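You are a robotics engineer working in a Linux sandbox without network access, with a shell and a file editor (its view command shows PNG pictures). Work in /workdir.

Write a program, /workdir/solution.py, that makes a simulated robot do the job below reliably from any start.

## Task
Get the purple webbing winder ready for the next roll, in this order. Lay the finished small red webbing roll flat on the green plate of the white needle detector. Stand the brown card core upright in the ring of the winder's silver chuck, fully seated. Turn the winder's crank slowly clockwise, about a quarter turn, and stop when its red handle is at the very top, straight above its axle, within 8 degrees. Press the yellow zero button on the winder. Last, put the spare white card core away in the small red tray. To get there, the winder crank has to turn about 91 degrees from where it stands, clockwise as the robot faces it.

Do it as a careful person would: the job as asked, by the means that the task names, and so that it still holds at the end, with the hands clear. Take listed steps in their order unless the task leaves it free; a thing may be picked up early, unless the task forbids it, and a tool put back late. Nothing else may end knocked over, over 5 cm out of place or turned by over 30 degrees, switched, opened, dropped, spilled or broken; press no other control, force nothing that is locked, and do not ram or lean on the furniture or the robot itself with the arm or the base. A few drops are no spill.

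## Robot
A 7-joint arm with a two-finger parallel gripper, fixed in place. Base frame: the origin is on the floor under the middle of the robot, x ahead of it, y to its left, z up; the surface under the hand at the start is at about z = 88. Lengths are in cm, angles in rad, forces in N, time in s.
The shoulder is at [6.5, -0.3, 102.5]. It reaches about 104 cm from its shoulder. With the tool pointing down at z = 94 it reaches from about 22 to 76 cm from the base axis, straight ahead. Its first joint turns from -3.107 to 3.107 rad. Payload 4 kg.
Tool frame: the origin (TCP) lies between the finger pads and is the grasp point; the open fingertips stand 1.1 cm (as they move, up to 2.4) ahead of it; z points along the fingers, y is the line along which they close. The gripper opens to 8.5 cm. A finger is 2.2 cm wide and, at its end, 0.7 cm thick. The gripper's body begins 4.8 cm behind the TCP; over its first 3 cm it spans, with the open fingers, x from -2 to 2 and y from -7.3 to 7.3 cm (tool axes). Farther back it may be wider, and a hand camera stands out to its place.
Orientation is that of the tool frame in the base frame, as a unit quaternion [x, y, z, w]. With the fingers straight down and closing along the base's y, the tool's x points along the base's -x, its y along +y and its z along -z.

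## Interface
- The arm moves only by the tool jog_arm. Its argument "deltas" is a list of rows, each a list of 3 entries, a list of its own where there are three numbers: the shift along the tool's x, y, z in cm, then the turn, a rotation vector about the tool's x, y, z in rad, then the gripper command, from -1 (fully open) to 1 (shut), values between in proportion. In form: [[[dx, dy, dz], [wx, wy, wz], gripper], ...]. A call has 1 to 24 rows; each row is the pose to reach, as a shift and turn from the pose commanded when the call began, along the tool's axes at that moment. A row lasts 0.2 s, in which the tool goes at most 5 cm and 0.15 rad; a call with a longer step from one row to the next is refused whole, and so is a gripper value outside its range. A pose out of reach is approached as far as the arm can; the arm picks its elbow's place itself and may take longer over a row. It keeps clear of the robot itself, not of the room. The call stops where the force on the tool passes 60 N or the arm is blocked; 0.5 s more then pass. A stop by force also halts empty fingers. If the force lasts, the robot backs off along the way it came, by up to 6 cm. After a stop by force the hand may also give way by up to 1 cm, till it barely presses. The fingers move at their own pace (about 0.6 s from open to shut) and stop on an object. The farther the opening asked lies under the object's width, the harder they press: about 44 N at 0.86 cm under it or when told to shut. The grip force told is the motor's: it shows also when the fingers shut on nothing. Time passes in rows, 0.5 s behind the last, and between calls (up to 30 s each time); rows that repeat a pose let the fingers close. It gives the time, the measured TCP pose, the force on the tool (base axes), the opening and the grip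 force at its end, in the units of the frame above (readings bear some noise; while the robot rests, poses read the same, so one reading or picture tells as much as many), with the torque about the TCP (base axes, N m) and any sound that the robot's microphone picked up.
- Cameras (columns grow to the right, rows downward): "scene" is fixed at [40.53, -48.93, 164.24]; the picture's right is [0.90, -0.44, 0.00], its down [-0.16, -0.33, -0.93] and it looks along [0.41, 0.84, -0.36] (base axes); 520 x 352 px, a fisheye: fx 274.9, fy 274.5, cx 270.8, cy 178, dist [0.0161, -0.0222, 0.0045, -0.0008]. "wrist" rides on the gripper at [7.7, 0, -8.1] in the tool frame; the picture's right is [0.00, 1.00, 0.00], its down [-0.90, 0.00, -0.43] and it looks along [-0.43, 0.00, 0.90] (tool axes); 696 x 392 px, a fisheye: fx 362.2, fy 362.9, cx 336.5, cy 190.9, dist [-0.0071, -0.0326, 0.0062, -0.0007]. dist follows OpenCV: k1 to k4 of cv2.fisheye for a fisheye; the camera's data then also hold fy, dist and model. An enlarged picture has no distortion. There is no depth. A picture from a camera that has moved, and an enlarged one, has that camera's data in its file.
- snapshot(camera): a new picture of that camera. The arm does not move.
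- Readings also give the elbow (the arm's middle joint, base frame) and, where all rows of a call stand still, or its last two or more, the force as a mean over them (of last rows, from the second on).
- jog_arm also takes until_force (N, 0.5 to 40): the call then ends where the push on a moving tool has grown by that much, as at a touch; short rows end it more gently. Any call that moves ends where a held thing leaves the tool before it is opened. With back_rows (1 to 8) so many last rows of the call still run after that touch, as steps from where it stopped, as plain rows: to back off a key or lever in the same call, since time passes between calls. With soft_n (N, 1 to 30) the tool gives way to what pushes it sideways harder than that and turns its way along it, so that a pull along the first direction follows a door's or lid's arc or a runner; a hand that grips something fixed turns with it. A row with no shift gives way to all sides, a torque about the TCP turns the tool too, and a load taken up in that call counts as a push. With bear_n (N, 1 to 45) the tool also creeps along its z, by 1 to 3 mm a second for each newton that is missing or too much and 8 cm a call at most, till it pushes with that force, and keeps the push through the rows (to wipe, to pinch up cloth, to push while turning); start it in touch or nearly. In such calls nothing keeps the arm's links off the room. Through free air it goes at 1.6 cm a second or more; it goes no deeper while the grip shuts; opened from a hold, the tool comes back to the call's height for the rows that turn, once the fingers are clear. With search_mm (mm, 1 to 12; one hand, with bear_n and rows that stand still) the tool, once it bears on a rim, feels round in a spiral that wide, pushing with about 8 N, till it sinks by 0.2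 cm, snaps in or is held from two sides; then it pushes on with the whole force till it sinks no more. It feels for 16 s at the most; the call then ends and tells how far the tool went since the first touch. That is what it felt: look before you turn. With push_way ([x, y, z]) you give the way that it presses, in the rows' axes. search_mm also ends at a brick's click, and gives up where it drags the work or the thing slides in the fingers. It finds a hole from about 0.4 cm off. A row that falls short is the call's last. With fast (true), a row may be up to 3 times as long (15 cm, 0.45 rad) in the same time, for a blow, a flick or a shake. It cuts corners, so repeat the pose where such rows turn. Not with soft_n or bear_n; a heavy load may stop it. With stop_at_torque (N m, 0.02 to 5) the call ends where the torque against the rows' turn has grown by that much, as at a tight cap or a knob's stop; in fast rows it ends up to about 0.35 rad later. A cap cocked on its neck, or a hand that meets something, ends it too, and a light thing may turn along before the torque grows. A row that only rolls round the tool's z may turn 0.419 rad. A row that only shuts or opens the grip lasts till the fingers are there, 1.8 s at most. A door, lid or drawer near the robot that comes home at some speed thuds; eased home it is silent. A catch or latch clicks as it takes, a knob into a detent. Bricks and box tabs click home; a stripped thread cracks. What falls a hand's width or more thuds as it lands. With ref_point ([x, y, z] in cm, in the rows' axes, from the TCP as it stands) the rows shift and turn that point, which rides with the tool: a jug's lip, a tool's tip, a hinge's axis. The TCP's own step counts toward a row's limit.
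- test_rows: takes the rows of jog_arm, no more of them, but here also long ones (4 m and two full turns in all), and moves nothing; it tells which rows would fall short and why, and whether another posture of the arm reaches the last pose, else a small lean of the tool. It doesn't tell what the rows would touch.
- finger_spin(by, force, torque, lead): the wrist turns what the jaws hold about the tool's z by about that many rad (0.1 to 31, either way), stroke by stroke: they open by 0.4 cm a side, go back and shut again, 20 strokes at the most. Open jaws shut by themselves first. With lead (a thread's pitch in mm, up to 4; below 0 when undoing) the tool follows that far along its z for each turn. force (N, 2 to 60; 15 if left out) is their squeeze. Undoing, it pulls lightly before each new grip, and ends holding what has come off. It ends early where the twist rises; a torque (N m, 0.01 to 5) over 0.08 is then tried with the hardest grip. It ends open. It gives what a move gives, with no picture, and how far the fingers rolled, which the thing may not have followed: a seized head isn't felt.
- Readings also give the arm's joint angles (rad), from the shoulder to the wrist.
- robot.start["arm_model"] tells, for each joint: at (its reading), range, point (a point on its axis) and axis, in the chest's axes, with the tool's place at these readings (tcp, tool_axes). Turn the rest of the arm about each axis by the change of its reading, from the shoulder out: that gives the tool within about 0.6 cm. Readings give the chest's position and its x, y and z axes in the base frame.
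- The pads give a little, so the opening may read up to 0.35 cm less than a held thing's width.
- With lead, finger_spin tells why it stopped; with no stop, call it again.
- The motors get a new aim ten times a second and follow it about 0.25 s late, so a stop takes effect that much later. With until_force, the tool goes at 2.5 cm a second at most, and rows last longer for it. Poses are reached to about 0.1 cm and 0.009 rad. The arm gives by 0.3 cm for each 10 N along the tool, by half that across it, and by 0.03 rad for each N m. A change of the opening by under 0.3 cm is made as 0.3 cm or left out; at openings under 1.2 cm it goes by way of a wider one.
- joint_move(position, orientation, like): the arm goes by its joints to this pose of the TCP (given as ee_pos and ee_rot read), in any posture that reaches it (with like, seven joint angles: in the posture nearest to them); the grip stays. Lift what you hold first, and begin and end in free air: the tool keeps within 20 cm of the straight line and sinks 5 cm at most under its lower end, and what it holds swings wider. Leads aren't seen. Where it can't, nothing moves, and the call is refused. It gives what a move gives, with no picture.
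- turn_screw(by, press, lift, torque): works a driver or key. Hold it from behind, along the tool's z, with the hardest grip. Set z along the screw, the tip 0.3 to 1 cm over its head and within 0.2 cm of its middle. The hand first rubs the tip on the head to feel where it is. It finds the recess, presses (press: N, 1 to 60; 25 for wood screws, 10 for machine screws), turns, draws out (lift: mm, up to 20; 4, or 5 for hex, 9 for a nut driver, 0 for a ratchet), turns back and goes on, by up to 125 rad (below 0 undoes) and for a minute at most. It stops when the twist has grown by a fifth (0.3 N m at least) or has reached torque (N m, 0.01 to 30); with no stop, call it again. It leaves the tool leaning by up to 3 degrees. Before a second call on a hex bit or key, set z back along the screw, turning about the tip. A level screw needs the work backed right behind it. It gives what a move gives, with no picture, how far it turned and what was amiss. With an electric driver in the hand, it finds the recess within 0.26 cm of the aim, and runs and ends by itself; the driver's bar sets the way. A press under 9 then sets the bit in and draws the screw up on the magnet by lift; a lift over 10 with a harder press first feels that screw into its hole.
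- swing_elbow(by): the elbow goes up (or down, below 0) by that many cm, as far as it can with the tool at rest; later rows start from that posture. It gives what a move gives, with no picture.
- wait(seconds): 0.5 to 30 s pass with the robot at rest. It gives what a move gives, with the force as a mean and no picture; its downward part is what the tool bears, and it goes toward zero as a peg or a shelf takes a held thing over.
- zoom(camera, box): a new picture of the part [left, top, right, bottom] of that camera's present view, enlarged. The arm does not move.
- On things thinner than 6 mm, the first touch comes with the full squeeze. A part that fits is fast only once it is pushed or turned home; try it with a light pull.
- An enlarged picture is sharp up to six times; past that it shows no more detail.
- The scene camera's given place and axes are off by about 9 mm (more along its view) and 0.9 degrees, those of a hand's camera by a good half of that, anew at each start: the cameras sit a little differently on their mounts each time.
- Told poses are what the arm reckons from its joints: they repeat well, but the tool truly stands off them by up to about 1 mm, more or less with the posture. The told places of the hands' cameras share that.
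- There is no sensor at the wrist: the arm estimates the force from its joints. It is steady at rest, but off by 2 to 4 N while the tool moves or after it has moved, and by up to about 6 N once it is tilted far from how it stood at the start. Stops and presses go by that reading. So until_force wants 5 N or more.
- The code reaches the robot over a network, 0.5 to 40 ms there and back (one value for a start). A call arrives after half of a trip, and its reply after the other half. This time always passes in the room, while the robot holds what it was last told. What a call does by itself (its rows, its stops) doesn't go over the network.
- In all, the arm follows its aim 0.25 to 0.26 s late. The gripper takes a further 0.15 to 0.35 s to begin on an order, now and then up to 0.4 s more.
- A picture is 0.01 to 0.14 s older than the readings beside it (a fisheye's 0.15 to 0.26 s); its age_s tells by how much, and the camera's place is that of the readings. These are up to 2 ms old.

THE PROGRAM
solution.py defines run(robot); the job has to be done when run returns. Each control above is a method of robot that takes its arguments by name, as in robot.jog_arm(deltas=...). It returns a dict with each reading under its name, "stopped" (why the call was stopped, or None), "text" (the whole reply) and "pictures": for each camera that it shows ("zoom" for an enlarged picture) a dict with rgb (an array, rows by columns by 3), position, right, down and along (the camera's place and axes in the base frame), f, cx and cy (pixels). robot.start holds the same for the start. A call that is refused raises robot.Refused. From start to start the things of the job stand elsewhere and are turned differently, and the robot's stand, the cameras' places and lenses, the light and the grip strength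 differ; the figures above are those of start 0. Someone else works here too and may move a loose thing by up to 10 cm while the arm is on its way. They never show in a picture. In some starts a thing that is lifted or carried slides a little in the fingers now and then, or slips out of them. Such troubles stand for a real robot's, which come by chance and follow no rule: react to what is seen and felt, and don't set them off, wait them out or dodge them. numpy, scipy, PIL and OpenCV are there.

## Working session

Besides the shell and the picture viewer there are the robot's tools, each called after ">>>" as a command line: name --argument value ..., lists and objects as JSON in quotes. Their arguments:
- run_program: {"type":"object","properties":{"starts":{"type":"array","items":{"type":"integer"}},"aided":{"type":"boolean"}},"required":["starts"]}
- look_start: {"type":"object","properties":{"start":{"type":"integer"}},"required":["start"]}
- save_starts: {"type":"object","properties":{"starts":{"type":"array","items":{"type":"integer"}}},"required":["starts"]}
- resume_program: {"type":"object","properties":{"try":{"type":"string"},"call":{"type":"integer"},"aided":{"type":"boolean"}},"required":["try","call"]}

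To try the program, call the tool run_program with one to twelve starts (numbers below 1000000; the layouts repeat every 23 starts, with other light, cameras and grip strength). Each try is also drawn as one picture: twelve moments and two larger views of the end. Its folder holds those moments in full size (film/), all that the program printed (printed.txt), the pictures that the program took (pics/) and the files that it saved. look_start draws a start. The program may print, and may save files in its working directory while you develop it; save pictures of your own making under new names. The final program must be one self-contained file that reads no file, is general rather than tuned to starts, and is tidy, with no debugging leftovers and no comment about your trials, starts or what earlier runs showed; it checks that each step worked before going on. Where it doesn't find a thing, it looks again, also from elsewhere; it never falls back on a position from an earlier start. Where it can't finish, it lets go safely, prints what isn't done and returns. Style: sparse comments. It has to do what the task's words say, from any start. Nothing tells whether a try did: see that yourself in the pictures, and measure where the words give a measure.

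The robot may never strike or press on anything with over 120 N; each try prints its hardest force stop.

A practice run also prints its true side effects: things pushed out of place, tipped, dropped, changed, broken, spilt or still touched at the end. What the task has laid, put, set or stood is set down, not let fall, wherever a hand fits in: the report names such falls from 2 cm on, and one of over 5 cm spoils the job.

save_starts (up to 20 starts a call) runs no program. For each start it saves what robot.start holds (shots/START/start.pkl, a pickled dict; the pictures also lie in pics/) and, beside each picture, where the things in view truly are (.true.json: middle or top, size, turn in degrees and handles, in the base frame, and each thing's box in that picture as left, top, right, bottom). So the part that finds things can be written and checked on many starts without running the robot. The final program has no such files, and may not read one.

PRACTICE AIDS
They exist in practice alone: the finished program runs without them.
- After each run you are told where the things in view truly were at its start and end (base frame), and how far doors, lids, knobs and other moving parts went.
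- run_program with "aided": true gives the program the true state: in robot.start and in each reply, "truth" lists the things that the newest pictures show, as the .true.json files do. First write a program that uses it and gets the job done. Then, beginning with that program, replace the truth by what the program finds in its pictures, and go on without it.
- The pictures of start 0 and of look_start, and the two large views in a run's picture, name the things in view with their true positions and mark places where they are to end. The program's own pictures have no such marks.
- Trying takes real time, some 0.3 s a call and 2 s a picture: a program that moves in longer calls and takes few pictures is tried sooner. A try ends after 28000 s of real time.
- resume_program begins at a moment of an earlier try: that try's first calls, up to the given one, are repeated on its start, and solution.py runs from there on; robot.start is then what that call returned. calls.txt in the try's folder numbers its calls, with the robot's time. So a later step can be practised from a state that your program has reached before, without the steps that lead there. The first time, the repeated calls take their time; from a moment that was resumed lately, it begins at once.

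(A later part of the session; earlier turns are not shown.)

>>> run_program --starts '[31517,48202,57731,60418,73359,84067,95123,106884,217345,328906,439577,540138]'

```text
start 31517: the program ran to its end; ended at 252 s after 128 calls; force stops 0; side effects: none; picture: runs/032_start31517/film.png
truly, at the start (base frame, cm): small webbing roll middle [50.8, 27.0, 101.8], turned 179.0 degrees; needle detector plate top [66.8, -18.0, 94.3], turned -90.0 degrees; card core middle [35.8, 23.4, 90.7], turned 30.0 degrees; winder chuck top [50.8, 27.0, 99.4], turned -1.0 degrees; winder crank middle [39.1, 31.0, 97.4], turned to 88.9 degrees (shut 0.0, open 360.0); webbing winder zero button middle [65.8, 27.0, 104.5], slid to -0.0 (shut 0.0, open 0.4); card core middle [25.2, 52.5, 90.7], turned -107.0 degrees; red tray middle [33.7, -10.3, 90.7], turned -109.0 degrees; winder chuck middle [50.8, 27.0, 99.5], turned to 88.9 degrees (shut 0.0, open 360.0)
truly, at the end (base frame, cm): small webbing roll middle [64.8, -17.9, 95.5], turned 134.0 degrees; needle detector plate top [66.8, -18.0, 94.3], turned -90.0 degrees; card core middle [50.9, 26.9, 102.1], turned 107.0 degrees; winder chuck top [50.8, 27.0, 99.4], turned 92.0 degrees; winder crank middle [39.1, 26.8, 101.5], turned to 181.9 degrees (shut 0.0, open 360.0); webbing winder zero button middle [65.8, 27.0, 104.5], slid to -0.0 (shut 0.0, open 0.4); card core middle [33.5, -10.4, 91.1], turned 165.0 degrees; red tray middle [33.7, -10.3, 90.7], turned -109.0 degrees; winder chuck middle [50.8, 27.0, 99.5], turned to 181.9 degrees (shut 0.0, open 360.0)
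truly, parts that move: winder crank turns from 0 (shut) to 360 (open) degrees: 88.9 at the start, 88.6 to 182 on the way, 181.9 at the end; webbing winder zero button slides from 0 (shut) to 4 (open) mm: -0 at the start, -0 to 4 on the way, -0 at the end; winder chuck turns from 0 (shut) to 360 (open) degrees: 88.9 at the start, 88.6 to 182 on the way, 181.9 at the end; counting scale sample button slides from 0 (shut) to 4 (open) mm: -0 at the start, -0 to -0 on the way, -0 at the end; detector gain dial turns from 0 (shut) to 140 (open) degrees: 0 at the start, 0 to 0 on the way, 0 at the end; needle detector power switch turns from 0 (shut) to 90 (open) degrees: 0 at the start, 0 to 0 on the way, 0 at the end; sample size dial turns from 0 (shut) to 140 (open) degrees: 0 at the start, 0 to 0 on the way, 0 at the end; supply platter turns from 0 (shut) to 360 (open) degrees: -0 at the start, -72.4 to -0 on the way, -72.4 at the end

start 48202: the program ran to its end; ended at 253 s after 130 calls; force stops 0; side effects: none; picture: runs/032_start48202/film.png
truly, at the start (base frame, cm): small webbing roll middle [50.8, 27.0, 101.8], turned 179.0 degrees; needle detector plate top [66.8, -18.0, 94.3], turned -90.0 degrees; card core middle [32.9, 40.5, 90.7], turned 65.0 degrees; winder chuck top [50.8, 27.0, 99.4], turned -1.0 degrees; winder crank middle [39.1, 31.0, 97.4], turned to 88.9 degrees (shut 0.0, open 360.0); card core middle [24.3, 41.4, 90.7], turned 86.0 degrees; red tray middle [42.2, -12.6, 90.7], turned -167.0 degrees; winder chuck middle [50.8, 27.0, 99.5], turned to 88.9 degrees (shut 0.0, open 360.0)
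truly, at the end (base frame, cm): small webbing roll middle [64.9, -17.9, 95.5], turned 135.0 degrees; needle detector plate top [66.8, -18.0, 94.3], turned -90.0 degrees; card core middle [51.0, 27.0, 102.1], turned 119.0 degrees; winder chuck top [50.8, 27.0, 99.4], turned 92.0 degrees; winder crank middle [39.1, 26.9, 101.5], turned to 181.9 degrees (shut 0.0, open 360.0); webbing winder zero button middle [65.8, 27.0, 104.5], slid to -0.0 (shut 0.0, open 0.4); card core middle [42.1, -12.6, 91.1], turned -20.0 degrees; red tray middle [42.2, -12.6, 90.7], turned -167.0 degrees; winder chuck middle [50.8, 27.0, 99.5], turned to 181.9 degrees (shut 0.0, open 360.0)
truly, parts that move: winder crank turns from 0 (shut) to 360 (open) degrees: 88.9 at the start, 88.8 to 181.9 on the way, 181.9 at the end; winder chuck turns from 0 (shut) to 360 (open) degrees: 88.9 at the start, 88.8 to 181.9 on the way, 181.9 at the end; webbing winder zero button slides from 0 (shut) to 4 (open) mm: -0 at the start, -0 to 4 on the way, -0 at the end; counting scale sample button slides from 0 (shut) to 4 (open) mm: -0 at the start, -0 to -0 on the way, -0 at the end; winder chuck turns from 0 (shut) to 360 (open) degrees: 88.9 at the start, 88.8 to 181.9 on the way, 181.9 at the end; detector gain dial turns from 0 (shut) to 140 (open) degrees: 0 at the start, 0 to 0 on the way, 0 at the end; needle detector power switch turns from 0 (shut) to 90 (open) degrees: 0 at the start, 0 to 0 on the way, 0 at the end; sample size dial turns from 0 (shut) to 140 (open) degrees: 0 at the start, 0 to 0 on the way, 0 at the end

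start 57731: the program ran to its end; ended at 248 s after 126 calls; force stops 0; side effects: none; picture: runs/032_start57731/film.png
truly, at the start (base frame, cm): small webbing roll middle [60.8, 22.0, 101.8], turned 179.0 degrees; needle detector plate top [76.8, -23.0, 94.3], turned -90.0 degrees; card core middle [33.2, 39.5, 90.7], turned -131.0 degrees; winder chuck top [60.8, 22.0, 99.4], turned -1.0 degrees; winder crank middle [49.1, 26.0, 97.4], turned to 88.9 degrees (shut 0.0, open 360.0); webbing winder zero button middle [75.8, 22.0, 104.5], slid to -0.0 (shut 0.0, open 0.4); card core middle [54.4, 40.8, 90.7], turned -68.0 degrees; red tray middle [43.8, -22.5, 90.7], turned -113.0 degrees; winder chuck middle [60.8, 22.0, 99.5], turned to 88.9 degrees (shut 0.0, open 360.0)
truly, at the end (base frame, cm): small webbing roll middle [70.8, -22.9, 95.5], turned 179.0 degrees; needle detector plate top [76.8, -23.0, 94.3], turned -90.0 degrees; card core middle [60.9, 22.0, 102.1], turned -83.0 degrees; winder chuck top [60.8, 22.0, 99.4], turned 90.0 degrees; winder crank middle [49.1, 21.9, 101.5], turned to 180.5 degrees (shut 0.0, open 360.0); webbing winder zero button middle [75.8, 22.0, 104.5], slid to -0.0 (shut 0.0, open 0.4); card core middle [43.8, -22.3, 91.1], turned -144.0 degrees; red tray middle [43.8, -22.5, 90.7], turned -113.0 degrees; winder chuck middle [60.8, 22.0, 99.5], turned to 180.5 degrees (shut 0.0, open 360.0)
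truly, parts that move: winder crank turns from 0 (shut) to 360 (open) degrees: 88.9 at the start, 88 to 180.5 on the way, 180.5 at the end; webbing winder zero button slides from 0 (shut) to 4 (open) mm: -0 at the start, -0 to 4 on the way, -0 at the end; winder chuck turns from 0 (shut) to 360 (open) degrees: 88.9 at the start, 88 to 180.5 on the way, 180.5 at the end; counting scale sample button slides from 0 (shut) to 4 (open) mm: -0 at the start, -0 to -0 on the way, -0 at the end; sample size dial turns from 0 (shut) to 140 (open) degrees: 0 at the start, 0 to 0 on the way, 0 at the end; detector gain dial turns from 0 (shut) to 140 (open) degrees: 0 at the start, 0 to 0 on the way, 0 at the end; needle detector power switch turns from 0 (shut) to 90 (open) degrees: 0 at the start, 0 to 0 on the way, 0 at the end; supply platter turns from 0 (shut) to 360 (open) degrees: -0 at the start, -71.7 to -0 on the way, -71.7 at the end

start 60418: the program ran to its end; ended at 2310 s after 1341 calls; force stops 0; side effects: none; picture: runs/032_start60418/film.png
truly, at the start (base frame, cm): small webbing roll middle [55.8, 27.0, 101.8], turned 179.0 degrees; needle detector plate top [71.8, -18.0, 94.3], turned -90.0 degrees; card core middle [43.0, 26.8, 90.7], turned 132.0 degrees; winder chuck top [55.8, 27.0, 99.4], turned -1.0 degrees; winder crank middle [44.1, 31.0, 97.4], turned to 88.9 degrees (shut 0.0, open 360.0); webbing winder zero button middle [70.8, 27.0, 104.5], slid to -0.0 (shut 0.0, open 0.4); card core middle [30.3, 44.5, 90.7], turned -67.0 degrees; red tray middle [39.0, -13.4, 90.7], turned 168.0 degrees; winder chuck middle [55.8, 27.0, 99.5], turned to 88.9 degrees (shut 0.0, open 360.0)
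truly, at the end (base frame, cm): small webbing roll middle [69.8, -17.9, 95.5], turned 135.0 degrees; needle detector plate top [71.8, -18.0, 94.3], turned -90.0 degrees; card core middle [43.0, 32.6, 90.7], turned 135.0 degrees; winder chuck top [55.8, 27.0, 99.4], turned -1.0 degrees; winder crank middle [44.1, 31.0, 97.4], turned to 88.9 degrees (shut 0.0, open 360.0); webbing winder zero button middle [70.8, 27.0, 104.5], slid to -0.0 (shut 0.0, open 0.4); card core middle [30.3, 44.5, 90.7], turned -67.0 degrees; red tray middle [39.0, -13.4, 90.7], turned 168.0 degrees; winder chuck middle [55.8, 27.0, 99.5], turned to 88.9 degrees (shut 0.0, open 360.0); needle detector power switch middle [85.7, -2.0, 101.5], turned to 0.0 degrees (shut 0.0, open 90.0); detector gain dial middle [85.6, -10.5, 101.5], turned to 0.0 degrees (shut 0.0, open 140.0); needle detector plug middle [93.5, 11.0, 99.5], turned -90.0 degrees; webbing supply roll middle [90.8, 27.0, 101.7], turned 180.0 degrees; supply platter middle [90.8, 27.0, 100.3], turned to -0.0 degrees (shut 0.0, open 360.0); needle detector cord middle [90.5, 8.7, 90.3]
truly, parts that move: winder crank turns from 0 (shut) to 360 (open) degrees: 88.9 at the start, 88.9 to 88.9 on the way, 88.9 at the end; webbing winder zero button slides from 0 (shut) to 4 (open) mm: -0 at the start, -0 to -0 on the way, -0 at the end; winder chuck turns from 0 (shut) to 360 (open) degrees: 88.9 at the start, 88.9 to 88.9 on the way, 88.9 at the end; counting scale sample button slides from 0 (shut) to 4 (open) mm: -0 at the start, -0 to -0 on the way, -0 at the end; detector gain dial turns from 0 (shut) to 140 (open) degrees: 0 at the start, 0 to 0 on the way, 0 at the end; needle detector power switch turns from 0 (shut) to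 90 (open) degrees: 0 at the start, 0 to 0 on the way, 0 at the end; sample size dial turns from 0 (shut) to 140 (open) degrees: 0 at the start, 0 to 0 on the way, 0 at the end; supply platter turns from 0 (shut) to 360 (open) degrees: -0 at the start, -0 to -0 on the way, -0 at the end
Trying again: there is no room to move the brown core.
Trying again: there is no room to move the brown core.
Trying again: there is no room to move the brown core.
Trying again: the fingers missed the brown core.
Trying again: the fingers missed the brown core.
Trying again: the fingers missed the brown core.
Trying again: the fingers missed the brown core.
Trying again: the fingers missed the brown core.
Trying again: the fingers missed the brown core.
Trying again: the fingers missed the brown core.
Trying again: the fingers missed the brown core.
Trying again: the fingers missed the brown core.
Trying again: the fingers missed the brown core.
Trying again: the fingers missed the brown core.
Trying again: the fingers missed the brown core.
Trying again: the fingers missed the brown core.
Trying again: the fingers missed the brown core.
Trying again: the fingers missed the brown core.
Trying again: the fingers missed the brown core.
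Gave up: too many tries went wrong. Not done: seating the brown core in the chuck; turning the crank's handle to the top; pressing the zero button; putting the white core in the red tray.

start 73359: the program ran to its end; ended at 283 s after 149 calls; force stops 0; side effects: none; picture: runs/032_start73359/film.png
truly, at the start (base frame, cm): small webbing roll middle [60.8, 27.0, 101.8], turned 179.0 degrees; needle detector plate top [76.8, -18.0, 94.3], turned -90.0 degrees; card core middle [37.9, 16.1, 90.7], turned -81.0 degrees; winder chuck top [60.8, 27.0, 99.4], turned -1.0 degrees; winder crank middle [49.1, 31.0, 97.4], turned to 88.9 degrees (shut 0.0, open 360.0); card core middle [50.9, 41.4, 90.7], turned 80.0 degrees; red tray middle [37.9, 0.0, 90.7], turned 29.0 degrees
truly, at the end (base frame, cm): small webbing roll middle [72.5, -17.9, 95.5], turned -165.0 degrees; needle detector plate top [76.8, -18.0, 94.3], turned -90.0 degrees; card core middle [60.8, 26.8, 102.1], turned -9.0 degrees; winder chuck top [60.8, 27.0, 99.4], turned 90.0 degrees; winder crank middle [49.1, 27.0, 101.5], turned to 180.2 degrees (shut 0.0, open 360.0); webbing winder zero button middle [75.8, 27.0, 104.5], slid to -0.0 (shut 0.0, open 0.4); card core middle [37.9, 0.0, 91.1], turned 13.0 degrees; red tray middle [37.9, 0.0, 90.7], turned 29.0 degrees; winder chuck middle [60.8, 27.0, 99.5], turned to 180.2 degrees (shut 0.0, open 360.0)
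truly, parts that move: winder crank turns from 0 (shut) to 360 (open) degrees: 88.9 at the start, 88.4 to 180.2 on the way, 180.2 at the end; winder chuck turns from 0 (shut) to 360 (open) degrees: 88.9 at the start, 88.4 to 180.2 on the way, 180.2 at the end; webbing winder zero button slides from 0 (shut) to 4 (open) mm: -0 at the start, -0 to 4 on the way, -0 at the end; counting scale sample button slides from 0 (shut) to 4 (open) mm: -0 at the start, -0 to -0 on the way, -0 at the end; sample size dial turns from 0 (shut) to 140 (open) degrees: 0 at the start, 0 to 0 on the way, 0 at the end; detector gain dial turns from 0 (shut) to 140 (open) degrees: 0 at the start, 0 to 0 on the way, 0 at the end; needle detector power switch turns from 0 (shut) to 90 (open) degrees: 0 at the start, 0 to 0 on the way, 0 at the end; supply platter turns from 0 (shut) to 360 (open) degrees: -0 at the start, -71.4 to -0 on the way, -71.4 at the end
Trying again: the brown core slipped out of the fingers.

start 84067: the program ran to its end; ended at 400 s after 219 calls; force stops 0; side effects: core tipped; picture: runs/032_start84067/film.png
truly, at the start (base frame, cm): small webbing roll middle [55.8, 32.0, 101.8], turned 179.0 degrees; needle detector plate top [71.8, -13.0, 94.3], turned -90.0 degrees; card core middle [47.6, 53.9, 90.7], turned 170.0 degrees; winder chuck top [55.8, 32.0, 99.4], turned -1.0 degrees; winder crank middle [44.1, 36.0, 97.4], turned to 88.9 degrees (shut 0.0, open 360.0); webbing winder zero button middle [70.8, 32.0, 104.5], slid to -0.0 (shut 0.0, open 0.4); card core middle [28.5, 48.0, 90.7], turned -151.0 degrees; red tray middle [35.3, 6.0, 90.7], turned -60.0 degrees
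truly, at the end (base frame, cm): small webbing roll middle [69.6, -13.3, 95.5], turned 136.0 degrees; needle detector plate top [71.8, -13.0, 94.3], turned -90.0 degrees; card core middle [56.0, 32.0, 102.1], turned -96.0 degrees; winder chuck top [55.8, 32.0, 99.4], turned 92.0 degrees; winder crank middle [44.1, 31.9, 101.5], turned to 181.8 degrees (shut 0.0, open 360.0); webbing winder zero button middle [70.8, 32.0, 104.5], slid to -0.0 (shut 0.0, open 0.4); card core middle [35.2, 6.1, 91.1], turned -141.0 degrees; red tray middle [35.3, 6.0, 90.7], turned -60.0 degrees; winder chuck middle [55.8, 32.0, 99.5], turned to 181.8 degrees (shut 0.0, open 360.0)
truly, parts that move: winder crank turns from 0 (shut) to 360 (open) degrees: 88.9 at the start, 88.6 to 181.8 on the way, 181.8 at the end; webbing winder zero button slides from 0 (shut) to 4 (open) mm: -0 at the start, -0 to 4 on the way, -0 at the end; winder chuck turns from 0 (shut) to 360 (open) degrees: 88.9 at the start, 88.6 to 181.8 on the way, 181.8 at the end; counting scale sample button slides from 0 (shut) to 4 (open) mm: -0 at the start, -0 to -0 on the way, -0 at the end; winder chuck turns from 0 (shut) to 360 (open) degrees: 88.9 at the start, 88.6 to 181.8 on the way, 181.8 at the end; detector gain dial turns from 0 (shut) to 140 (open) degrees: 0 at the start, 0 to 0 on the way, 0 at the end; needle detector power switch turns from 0 (shut) to 90 (open) degrees: 0 at the start, 0 to 0 on the way, 0 at the end; sample size dial turns from 0 (shut) to 140 (open) degrees: 0 at the start, 0 to 0 on the way, 0 at the end
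Trying again: the red roll slipped out of the fingers.
Trying again: the white core slipped out of the fingers.
Trying again: the white core slipped out of the fingers.

start 95123: the program ran to its end; ended at 257 s after 126 calls; force stops 0; side effects: none; picture: runs/032_start95123/film.png
truly, at the start (base frame, cm): small webbing roll middle [60.8, 27.0, 101.8], turned 179.0 degrees; needle detector plate top [76.8, -18.0, 94.3], turned -90.0 degrees; card core middle [55.0, 56.7, 90.7], turned -28.0 degrees; winder chuck top [60.8, 27.0, 99.4], turned -1.0 degrees; winder crank middle [49.1, 31.0, 97.4], turned to 88.9 degrees (shut 0.0, open 360.0); webbing winder zero button middle [75.8, 27.0, 104.5], slid to -0.0 (shut 0.0, open 0.4); card core middle [49.5, 47.6, 90.7], turned 40.0 degrees; red tray middle [41.8, 22.0, 90.7], turned 109.0 degrees; winder chuck middle [60.8, 27.0, 99.5], turned to 88.9 degrees (shut 0.0, open 360.0)
truly, at the end (base frame, cm): small webbing roll middle [72.8, -18.0, 95.5], turned -167.0 degrees; needle detector plate top [76.8, -18.0, 94.3], turned -90.0 degrees; card core middle [61.1, 27.0, 102.1], turned 67.0 degrees; winder chuck top [60.8, 27.0, 99.4], turned 93.0 degrees; winder crank middle [49.1, 26.8, 101.5], turned to 183.0 degrees (shut 0.0, open 360.0); webbing winder zero button middle [75.8, 27.0, 104.5], slid to -0.0 (shut 0.0, open 0.4); card core middle [41.7, 21.9, 91.1], turned 10.0 degrees; red tray middle [41.8, 22.0, 90.7], turned 109.0 degrees; winder chuck middle [60.8, 27.0, 99.5], turned to 183.0 degrees (shut 0.0, open 360.0)
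truly, parts that move: winder crank turns from 0 (shut) to 360 (open) degrees: 88.9 at the start, 88.6 to 183 on the way, 183 at the end; webbing winder zero button slides from 0 (shut) to 4 (open) mm: -0 at the start, -0 to 4 on the way, -0 at the end; winder chuck turns from 0 (shut) to 360 (open) degrees: 88.9 at the start, 88.6 to 183 on the way, 183 at the end; counting scale sample button slides from 0 (shut) to 4 (open) mm: -0 at the start, -0 to -0 on the way, -0 at the end; sample size dial turns from 0 (shut) to 140 (open) degrees: 0 at the start, 0 to 0 on the way, 0 at the end; detector gain dial turns from 0 (shut) to 140 (open) degrees: 0 at the start, 0 to 0 on the way, 0 at the end; needle detector power switch turns from 0 (shut) to 90 (open) degrees: 0 at the start, 0 to 0 on the way, 0 at the end; supply platter turns from 0 (shut) to 360 (open) degrees: -0 at the start, -72.1 to -0 on the way, -72.1 at the end

start 106884: the program ran to its end; ended at 246 s after 127 calls; force stops 0; side effects: none; picture: runs/032_start106884/film.png
truly, at the start (base frame, cm): small webbing roll middle [50.8, 27.0, 101.8], turned 179.0 degrees; needle detector plate top [66.8, -18.0, 94.3], turned -90.0 degrees; card core middle [28.4, 52.7, 90.7], turned 38.0 degrees; winder chuck top [50.8, 27.0, 99.4], turned -1.0 degrees; winder crank middle [39.1, 31.0, 97.4], turned to 88.9 degrees (shut 0.0, open 360.0); webbing winder zero button middle [65.8, 27.0, 104.5], slid to -0.0 (shut 0.0, open 0.4); card core middle [30.9, 32.2, 90.7], turned 166.0 degrees; red tray middle [38.4, -6.2, 90.7], turned -131.0 degrees; winder chuck middle [50.8, 27.0, 99.5], turned to 88.9 degrees (shut 0.0, open 360.0)
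truly, at the end (base frame, cm): small webbing roll middle [64.8, -17.9, 95.5], turned 135.0 degrees; needle detector plate top [66.8, -18.0, 94.3], turned -90.0 degrees; card core middle [51.0, 27.2, 102.1], turned 88.0 degrees; winder chuck top [50.8, 27.0, 99.4], turned 93.0 degrees; winder crank middle [39.1, 26.8, 101.5], turned to 183.2 degrees (shut 0.0, open 360.0); webbing winder zero button middle [65.8, 27.0, 104.5], slid to -0.0 (shut 0.0, open 0.4); card core middle [38.4, -6.2, 91.1], turned 93.0 degrees; red tray middle [38.4, -6.2, 90.7], turned -131.0 degrees; winder chuck middle [50.8, 27.0, 99.5], turned to 183.2 degrees (shut 0.0, open 360.0)
truly, parts that move: winder crank turns from 0 (shut) to 360 (open) degrees: 88.9 at the start, 88.8 to 183.2 on the way, 183.2 at the end; webbing winder zero button slides from 0 (shut) to 4 (open) mm: -0 at the start, -0 to 4 on the way, -0 at the end; winder chuck turns from 0 (shut) to 360 (open) degrees: 88.9 at the start, 88.8 to 183.2 on the way, 183.2 at the end; counting scale sample button slides from 0 (shut) to 4 (open) mm: -0 at the start, -0 to -0 on the way, -0 at the end; needle detector power switch turns from 0 (shut) to 90 (open) degrees: 0 at the start, 0 to 0 on the way, 0 at the end; detector gain dial turns from 0 (shut) to 140 (open) degrees: 0 at the start, 0 to 0 on the way, 0 at the end; sample size dial turns from 0 (shut) to 140 (open) degrees: 0 at the start, 0 to 0 on the way, 0 at the end; supply platter turns from 0 (shut) to 360 (open) degrees: -0 at the start, -72.9 to -0 on the way, -72.9 at the end

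start 217345: the program ran to its end; ended at 261 s after 133 calls; force stops 0; side effects: none; picture: runs/032_start217345/film.png
truly, at the start (base frame, cm): small webbing roll middle [60.8, 27.0, 101.8], turned 179.0 degrees; card core middle [55.0, 56.7, 90.7], turned -28.0 degrees; winder chuck top [60.8, 27.0, 99.4], turned -1.0 degrees; winder crank middle [49.1, 31.0, 97.4], turned to 88.9 degrees (shut 0.0, open 360.0); webbing winder zero button middle [75.8, 27.0, 104.5], slid to -0.0 (shut 0.0, open 0.4); card core middle [49.5, 47.6, 90.7], turned 40.0 degrees; red tray middle [41.8, 22.0, 90.7], turned 109.0 degrees; winder chuck middle [60.8, 27.0, 99.5], turned to 88.9 degrees (shut 0.0, open 360.0)
truly, at the end (base frame, cm): small webbing roll middle [72.6, -18.0, 95.5], turned -165.0 degrees; needle detector plate top [76.8, -18.0, 94.3], turned -90.0 degrees; card core middle [60.9, 26.7, 102.1], turned 54.0 degrees; winder chuck top [60.8, 27.0, 99.4], turned 91.0 degrees; winder crank middle [49.1, 26.9, 101.5], turned to 181.1 degrees (shut 0.0, open 360.0); webbing winder zero button middle [75.8, 27.0, 104.5], slid to -0.0 (shut 0.0, open 0.4); card core middle [41.8, 22.0, 91.1], turned 9.0 degrees; red tray middle [41.8, 22.0, 90.7], turned 109.0 degrees; winder chuck middle [60.8, 27.0, 99.5], turned to 181.1 degrees (shut 0.0, open 360.0)
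truly, parts that move: winder crank turns from 0 (shut) to 360 (open) degrees: 88.9 at the start, 88.8 to 181.1 on the way, 181.1 at the end; webbing winder zero button slides from 0 (shut) to 4 (open) mm: -0 at the start, -0 to 4 on the way, -0 at the end; winder chuck turns from 0 (shut) to 360 (open) degrees: 88.9 at the start, 88.8 to 181.1 on the way, 181.1 at the end; counting scale sample button slides from 0 (shut) to 4 (open) mm: -0 at the start, -0 to -0 on the way, -0 at the end; sample size dial turns from 0 (shut) to 140 (open) degrees: 0 at the start, 0 to 0 on the way, 0 at the end; winder chuck turns from 0 (shut) to 360 (open) degrees: 88.9 at the start, 88.8 to 181.1 on the way, 181.1 at the end; detector gain dial turns from 0 (shut) to 140 (open) degrees: 0 at the start, 0 to 0 on the way, 0 at the end; needle detector power switch turns from 0 (shut) to 90 (open) degrees: 0 at the start, 0 to 0 on the way, 0 at the end

start 328906: the program ran to its end; ended at 264 s after 131 calls; force stops 0; side effects: none; picture: runs/032_start328906/film.png
truly, at the start (base frame, cm): small webbing roll middle [60.8, 27.0, 101.8], turned 179.0 degrees; needle detector plate top [76.8, -18.0, 94.3], turned -90.0 degrees; card core middle [43.0, 48.3, 90.7], turned -27.0 degrees; winder chuck top [60.8, 27.0, 99.4], turned -1.0 degrees; winder crank middle [49.1, 31.0, 97.4], turned to 88.9 degrees (shut 0.0, open 360.0); webbing winder zero button middle [75.8, 27.0, 104.5], slid to -0.0 (shut 0.0, open 0.4); card core middle [54.7, 49.4, 90.7], turned 30.0 degrees; red tray middle [36.7, -18.6, 90.7], turned -161.0 degrees
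truly, at the end (base frame, cm): small webbing roll middle [72.7, -17.9, 95.5], turned -165.0 degrees; needle detector plate top [76.8, -18.0, 94.3], turned -90.0 degrees; card core middle [60.8, 27.1, 102.1], turned 41.0 degrees; winder chuck top [60.8, 27.0, 99.4], turned 92.0 degrees; winder crank middle [49.1, 26.8, 101.5], turned to 182.2 degrees (shut 0.0, open 360.0); webbing winder zero button middle [75.8, 27.0, 104.5], slid to -0.0 (shut 0.0, open 0.4); card core middle [36.6, -18.7, 91.1], turned -68.0 degrees; red tray middle [36.7, -18.6, 90.7], turned -161.0 degrees; winder chuck middle [60.8, 27.0, 99.5], turned to 182.2 degrees (shut 0.0, open 360.0)
truly, parts that move: winder crank turns from 0 (shut) to 360 (open) degrees: 88.9 at the start, 88.3 to 182.2 on the way, 182.2 at the end; webbing winder zero button slides from 0 (shut) to 4 (open) mm: -0 at the start, -0 to 4 on the way, -0 at the end; winder chuck turns from 0 (shut) to 360 (open) degrees: 88.9 at the start, 88.3 to 182.2 on the way, 182.2 at the end; counting scale sample button slides from 0 (shut) to 4 (open) mm: -0 at the start, -0 to -0 on the way, -0 at the end; sample size dial turns from 0 (shut) to 140 (open) degrees: 0 at the start, 0 to 0 on the way, 0 at the end; detector gain dial turns from 0 (shut) to 140 (open) degrees: 0 at the start, 0 to 0 on the way, 0 at the end; needle detector power switch turns from 0 (shut) to 90 (open) degrees: 0 at the start, 0 to 0 on the way, 0 at the end; supply platter turns from 0 (shut) to 360 (open) degrees: -0 at the start, -73.2 to -0 on the way, -73.2 at the end

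start 439577: the program ran to its end; ended at 244 s after 126 calls; force stops 0; side effects: none; picture: runs/032_start439577/film.png
truly, at the start (base frame, cm): small webbing roll middle [60.8, 22.0, 101.8], turned 179.0 degrees; needle detector plate top [76.8, -23.0, 94.3], turned -90.0 degrees; card core middle [33.2, 39.5, 90.7], turned -131.0 degrees; winder chuck top [60.8, 22.0, 99.4], turned -1.0 degrees; winder crank middle [49.1, 26.0, 97.4], turned to 88.9 degrees (shut 0.0, open 360.0); webbing winder zero button middle [75.8, 22.0, 104.5], slid to -0.0 (shut 0.0, open 0.4); card core middle [54.4, 40.8, 90.7], turned -68.0 degrees; red tray middle [43.8, -22.5, 90.7], turned -113.0 degrees
truly, at the end (base frame, cm): small webbing roll middle [70.7, -22.9, 95.5], turned 179.0 degrees; needle detector plate top [76.8, -23.0, 94.3], turned -90.0 degrees; card core middle [60.9, 22.1, 102.1], turned -83.0 degrees; winder chuck top [60.8, 22.0, 99.4], turned 90.0 degrees; winder crank middle [49.1, 22.0, 101.5], turned to 180.4 degrees (shut 0.0, open 360.0); webbing winder zero button middle [75.8, 22.0, 104.5], slid to -0.0 (shut 0.0, open 0.4); card core middle [43.7, -22.2, 91.1], turned -142.0 degrees; red tray middle [43.8, -22.5, 90.7], turned -113.0 degrees; winder chuck middle [60.8, 22.0, 99.5], turned to 180.4 degrees (shut 0.0, open 360.0)
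truly, parts that move: winder crank turns from 0 (shut) to 360 (open) degrees: 88.9 at the start, 88.5 to 180.4 on the way, 180.4 at the end; webbing winder zero button slides from 0 (shut) to 4 (open) mm: -0 at the start, -0 to 4 on the way, -0 at the end; winder chuck turns from 0 (shut) to 360 (open) degrees: 88.9 at the start, 88.5 to 180.4 on the way, 180.4 at the end; counting scale sample button slides from 0 (shut) to 4 (open) mm: -0 at the start, -0 to -0 on the way, -0 at the end; sample size dial turns from 0 (shut) to 140 (open) degrees: 0 at the start, 0 to 0 on the way, 0 at the end; detector gain dial turns from 0 (shut) to 140 (open) degrees: 0 at the start, 0 to 0 on the way, 0 at the end; needle detector power switch turns from 0 (shut) to 90 (open) degrees: 0 at the start, 0 to 0 on the way, 0 at the end; supply platter turns from 0 (shut) to 360 (open) degrees: -0 at the start, -70.9 to -0 on the way, -70.9 at the end

start 540138: the program ran to its end; ended at 268 s after 131 calls; force stops 0; side effects: none; picture: runs/032_start540138/film.png
truly, at the start (base frame, cm): small webbing roll middle [60.8, 27.0, 101.8], turned 179.0 degrees; needle detector plate top [76.8, -18.0, 94.3], turned -90.0 degrees; card core middle [43.0, 48.3, 90.7], turned -27.0 degrees; winder crank middle [49.1, 31.0, 97.4], turned to 88.9 degrees (shut 0.0, open 360.0); card core middle [54.7, 49.4, 90.7], turned 30.0 degrees; red tray middle [36.7, -18.6, 90.7], turned -161.0 degrees; winder chuck middle [60.8, 27.0, 99.5], turned to 88.9 degrees (shut 0.0, open 360.0)
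truly, at the end (base frame, cm): small webbing roll middle [72.4, -18.0, 95.5], turned 178.0 degrees; needle detector plate top [76.8, -18.0, 94.3], turned -90.0 degrees; card core middle [60.9, 27.0, 102.1], turned 43.0 degrees; winder chuck top [60.8, 27.0, 99.4], turned 91.0 degrees; winder crank middle [49.1, 26.9, 101.5], turned to 181.2 degrees (shut 0.0, open 360.0); webbing winder zero button middle [75.8, 27.0, 104.5], slid to -0.0 (shut 0.0, open 0.4); card core middle [36.7, -18.6, 91.1], turned -153.0 degrees; red tray middle [36.7, -18.6, 90.7], turned -161.0 degrees; winder chuck middle [60.8, 27.0, 99.5], turned to 181.2 degrees (shut 0.0, open 360.0)
truly, parts that move: winder crank turns from 0 (shut) to 360 (open) degrees: 88.9 at the start, 88.8 to 181.2 on the way, 181.2 at the end; winder chuck turns from 0 (shut) to 360 (open) degrees: 88.9 at the start, 88.8 to 181.2 on the way, 181.2 at the end; webbing winder zero button slides from 0 (shut) to 4 (open) mm: -0 at the start, -0 to 4 on the way, -0 at the end; winder chuck turns from 0 (shut) to 360 (open) degrees: 88.9 at the start, 88.8 to 181.2 on the way, 181.2 at the end; counting scale sample button slides from 0 (shut) to 4 (open) mm: -0 at the start, -0 to -0 on the way, -0 at the end; sample size dial turns from 0 (shut) to 140 (open) degrees: 0 at the start, 0 to 0 on the way, 0 at the end; detector gain dial turns from 0 (shut) to 140 (open) degrees: 0 at the start, 0 to 0 on the way, 0 at the end; needle detector power switch turns from 0 (shut) to 90 (open) degrees: 0 at the start, 0 to 0 on the way, 0 at the end
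```

```bash
cd /workdir; ls; md5sum solution.py; wc -l src/*.py; ls runs | tail -30; cat runs/032_start60418/printed.txt | head -80
```

```text
build.sh
chk.py
dev
mont.py
pics
runs
shots
show_truth.py
showlog.py
solution.py
src
start0
t1.py
t10.py
t11.py
t2.py
t3.py
t4.py
t5.py
t6.py
t7.py
t8.py
t9.py
v
ac4d693a8138a1ccd10804a6264dce6f  solution.py
  185 src/10_base.py
  290 src/20_view.py
  190 src/25_find.py
  103 src/28_room.py
  127 src/30_arm.py
  617 src/40_job.py
 1512 total
030_start2007
030_start2008
030_start2009
030_start2010
030_start2011
030_start2012
031_start2013
031_start2014
031_start2015
031_start2016
031_start2017
031_start2018
031_start2019
031_start2020
031_start2021
031_start2022
031_start2023
031_start2024
032_start106884
032_start217345
032_start31517
032_start328906
032_start439577
032_start48202
032_start540138
032_start57731
032_start60418
032_start73359
032_start84067
032_start95123
Trying again: there is no room to move the brown core.
Trying again: there is no room to move the brown core.
Trying again: there is no room to move the brown core.
Trying again: the fingers missed the brown core.
Trying again: the fingers missed the brown core.
Trying again: the fingers missed the brown core.
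Trying again: the fingers missed the brown core.
Trying again: the fingers missed the brown core.
Trying again: the fingers missed the brown core.
Trying again: the fingers missed the brown core.
Trying again: the fingers missed the brown core.
Trying again: the fingers missed the brown core.
Trying again: the fingers missed the brown core.
Trying again: the fingers missed the brown core.
Trying again: the fingers missed the brown core.
Trying again: the fingers missed the brown core.
Trying again: the fingers missed the brown core.
Trying again: the fingers missed the brown core.
Trying again: the fingers missed the brown core.
Gave up: too many tries went wrong. Not done: seating the brown core in the chuck; turning the crank's handle to the top; pressing the zero button; putting the white core in the red tray.
```

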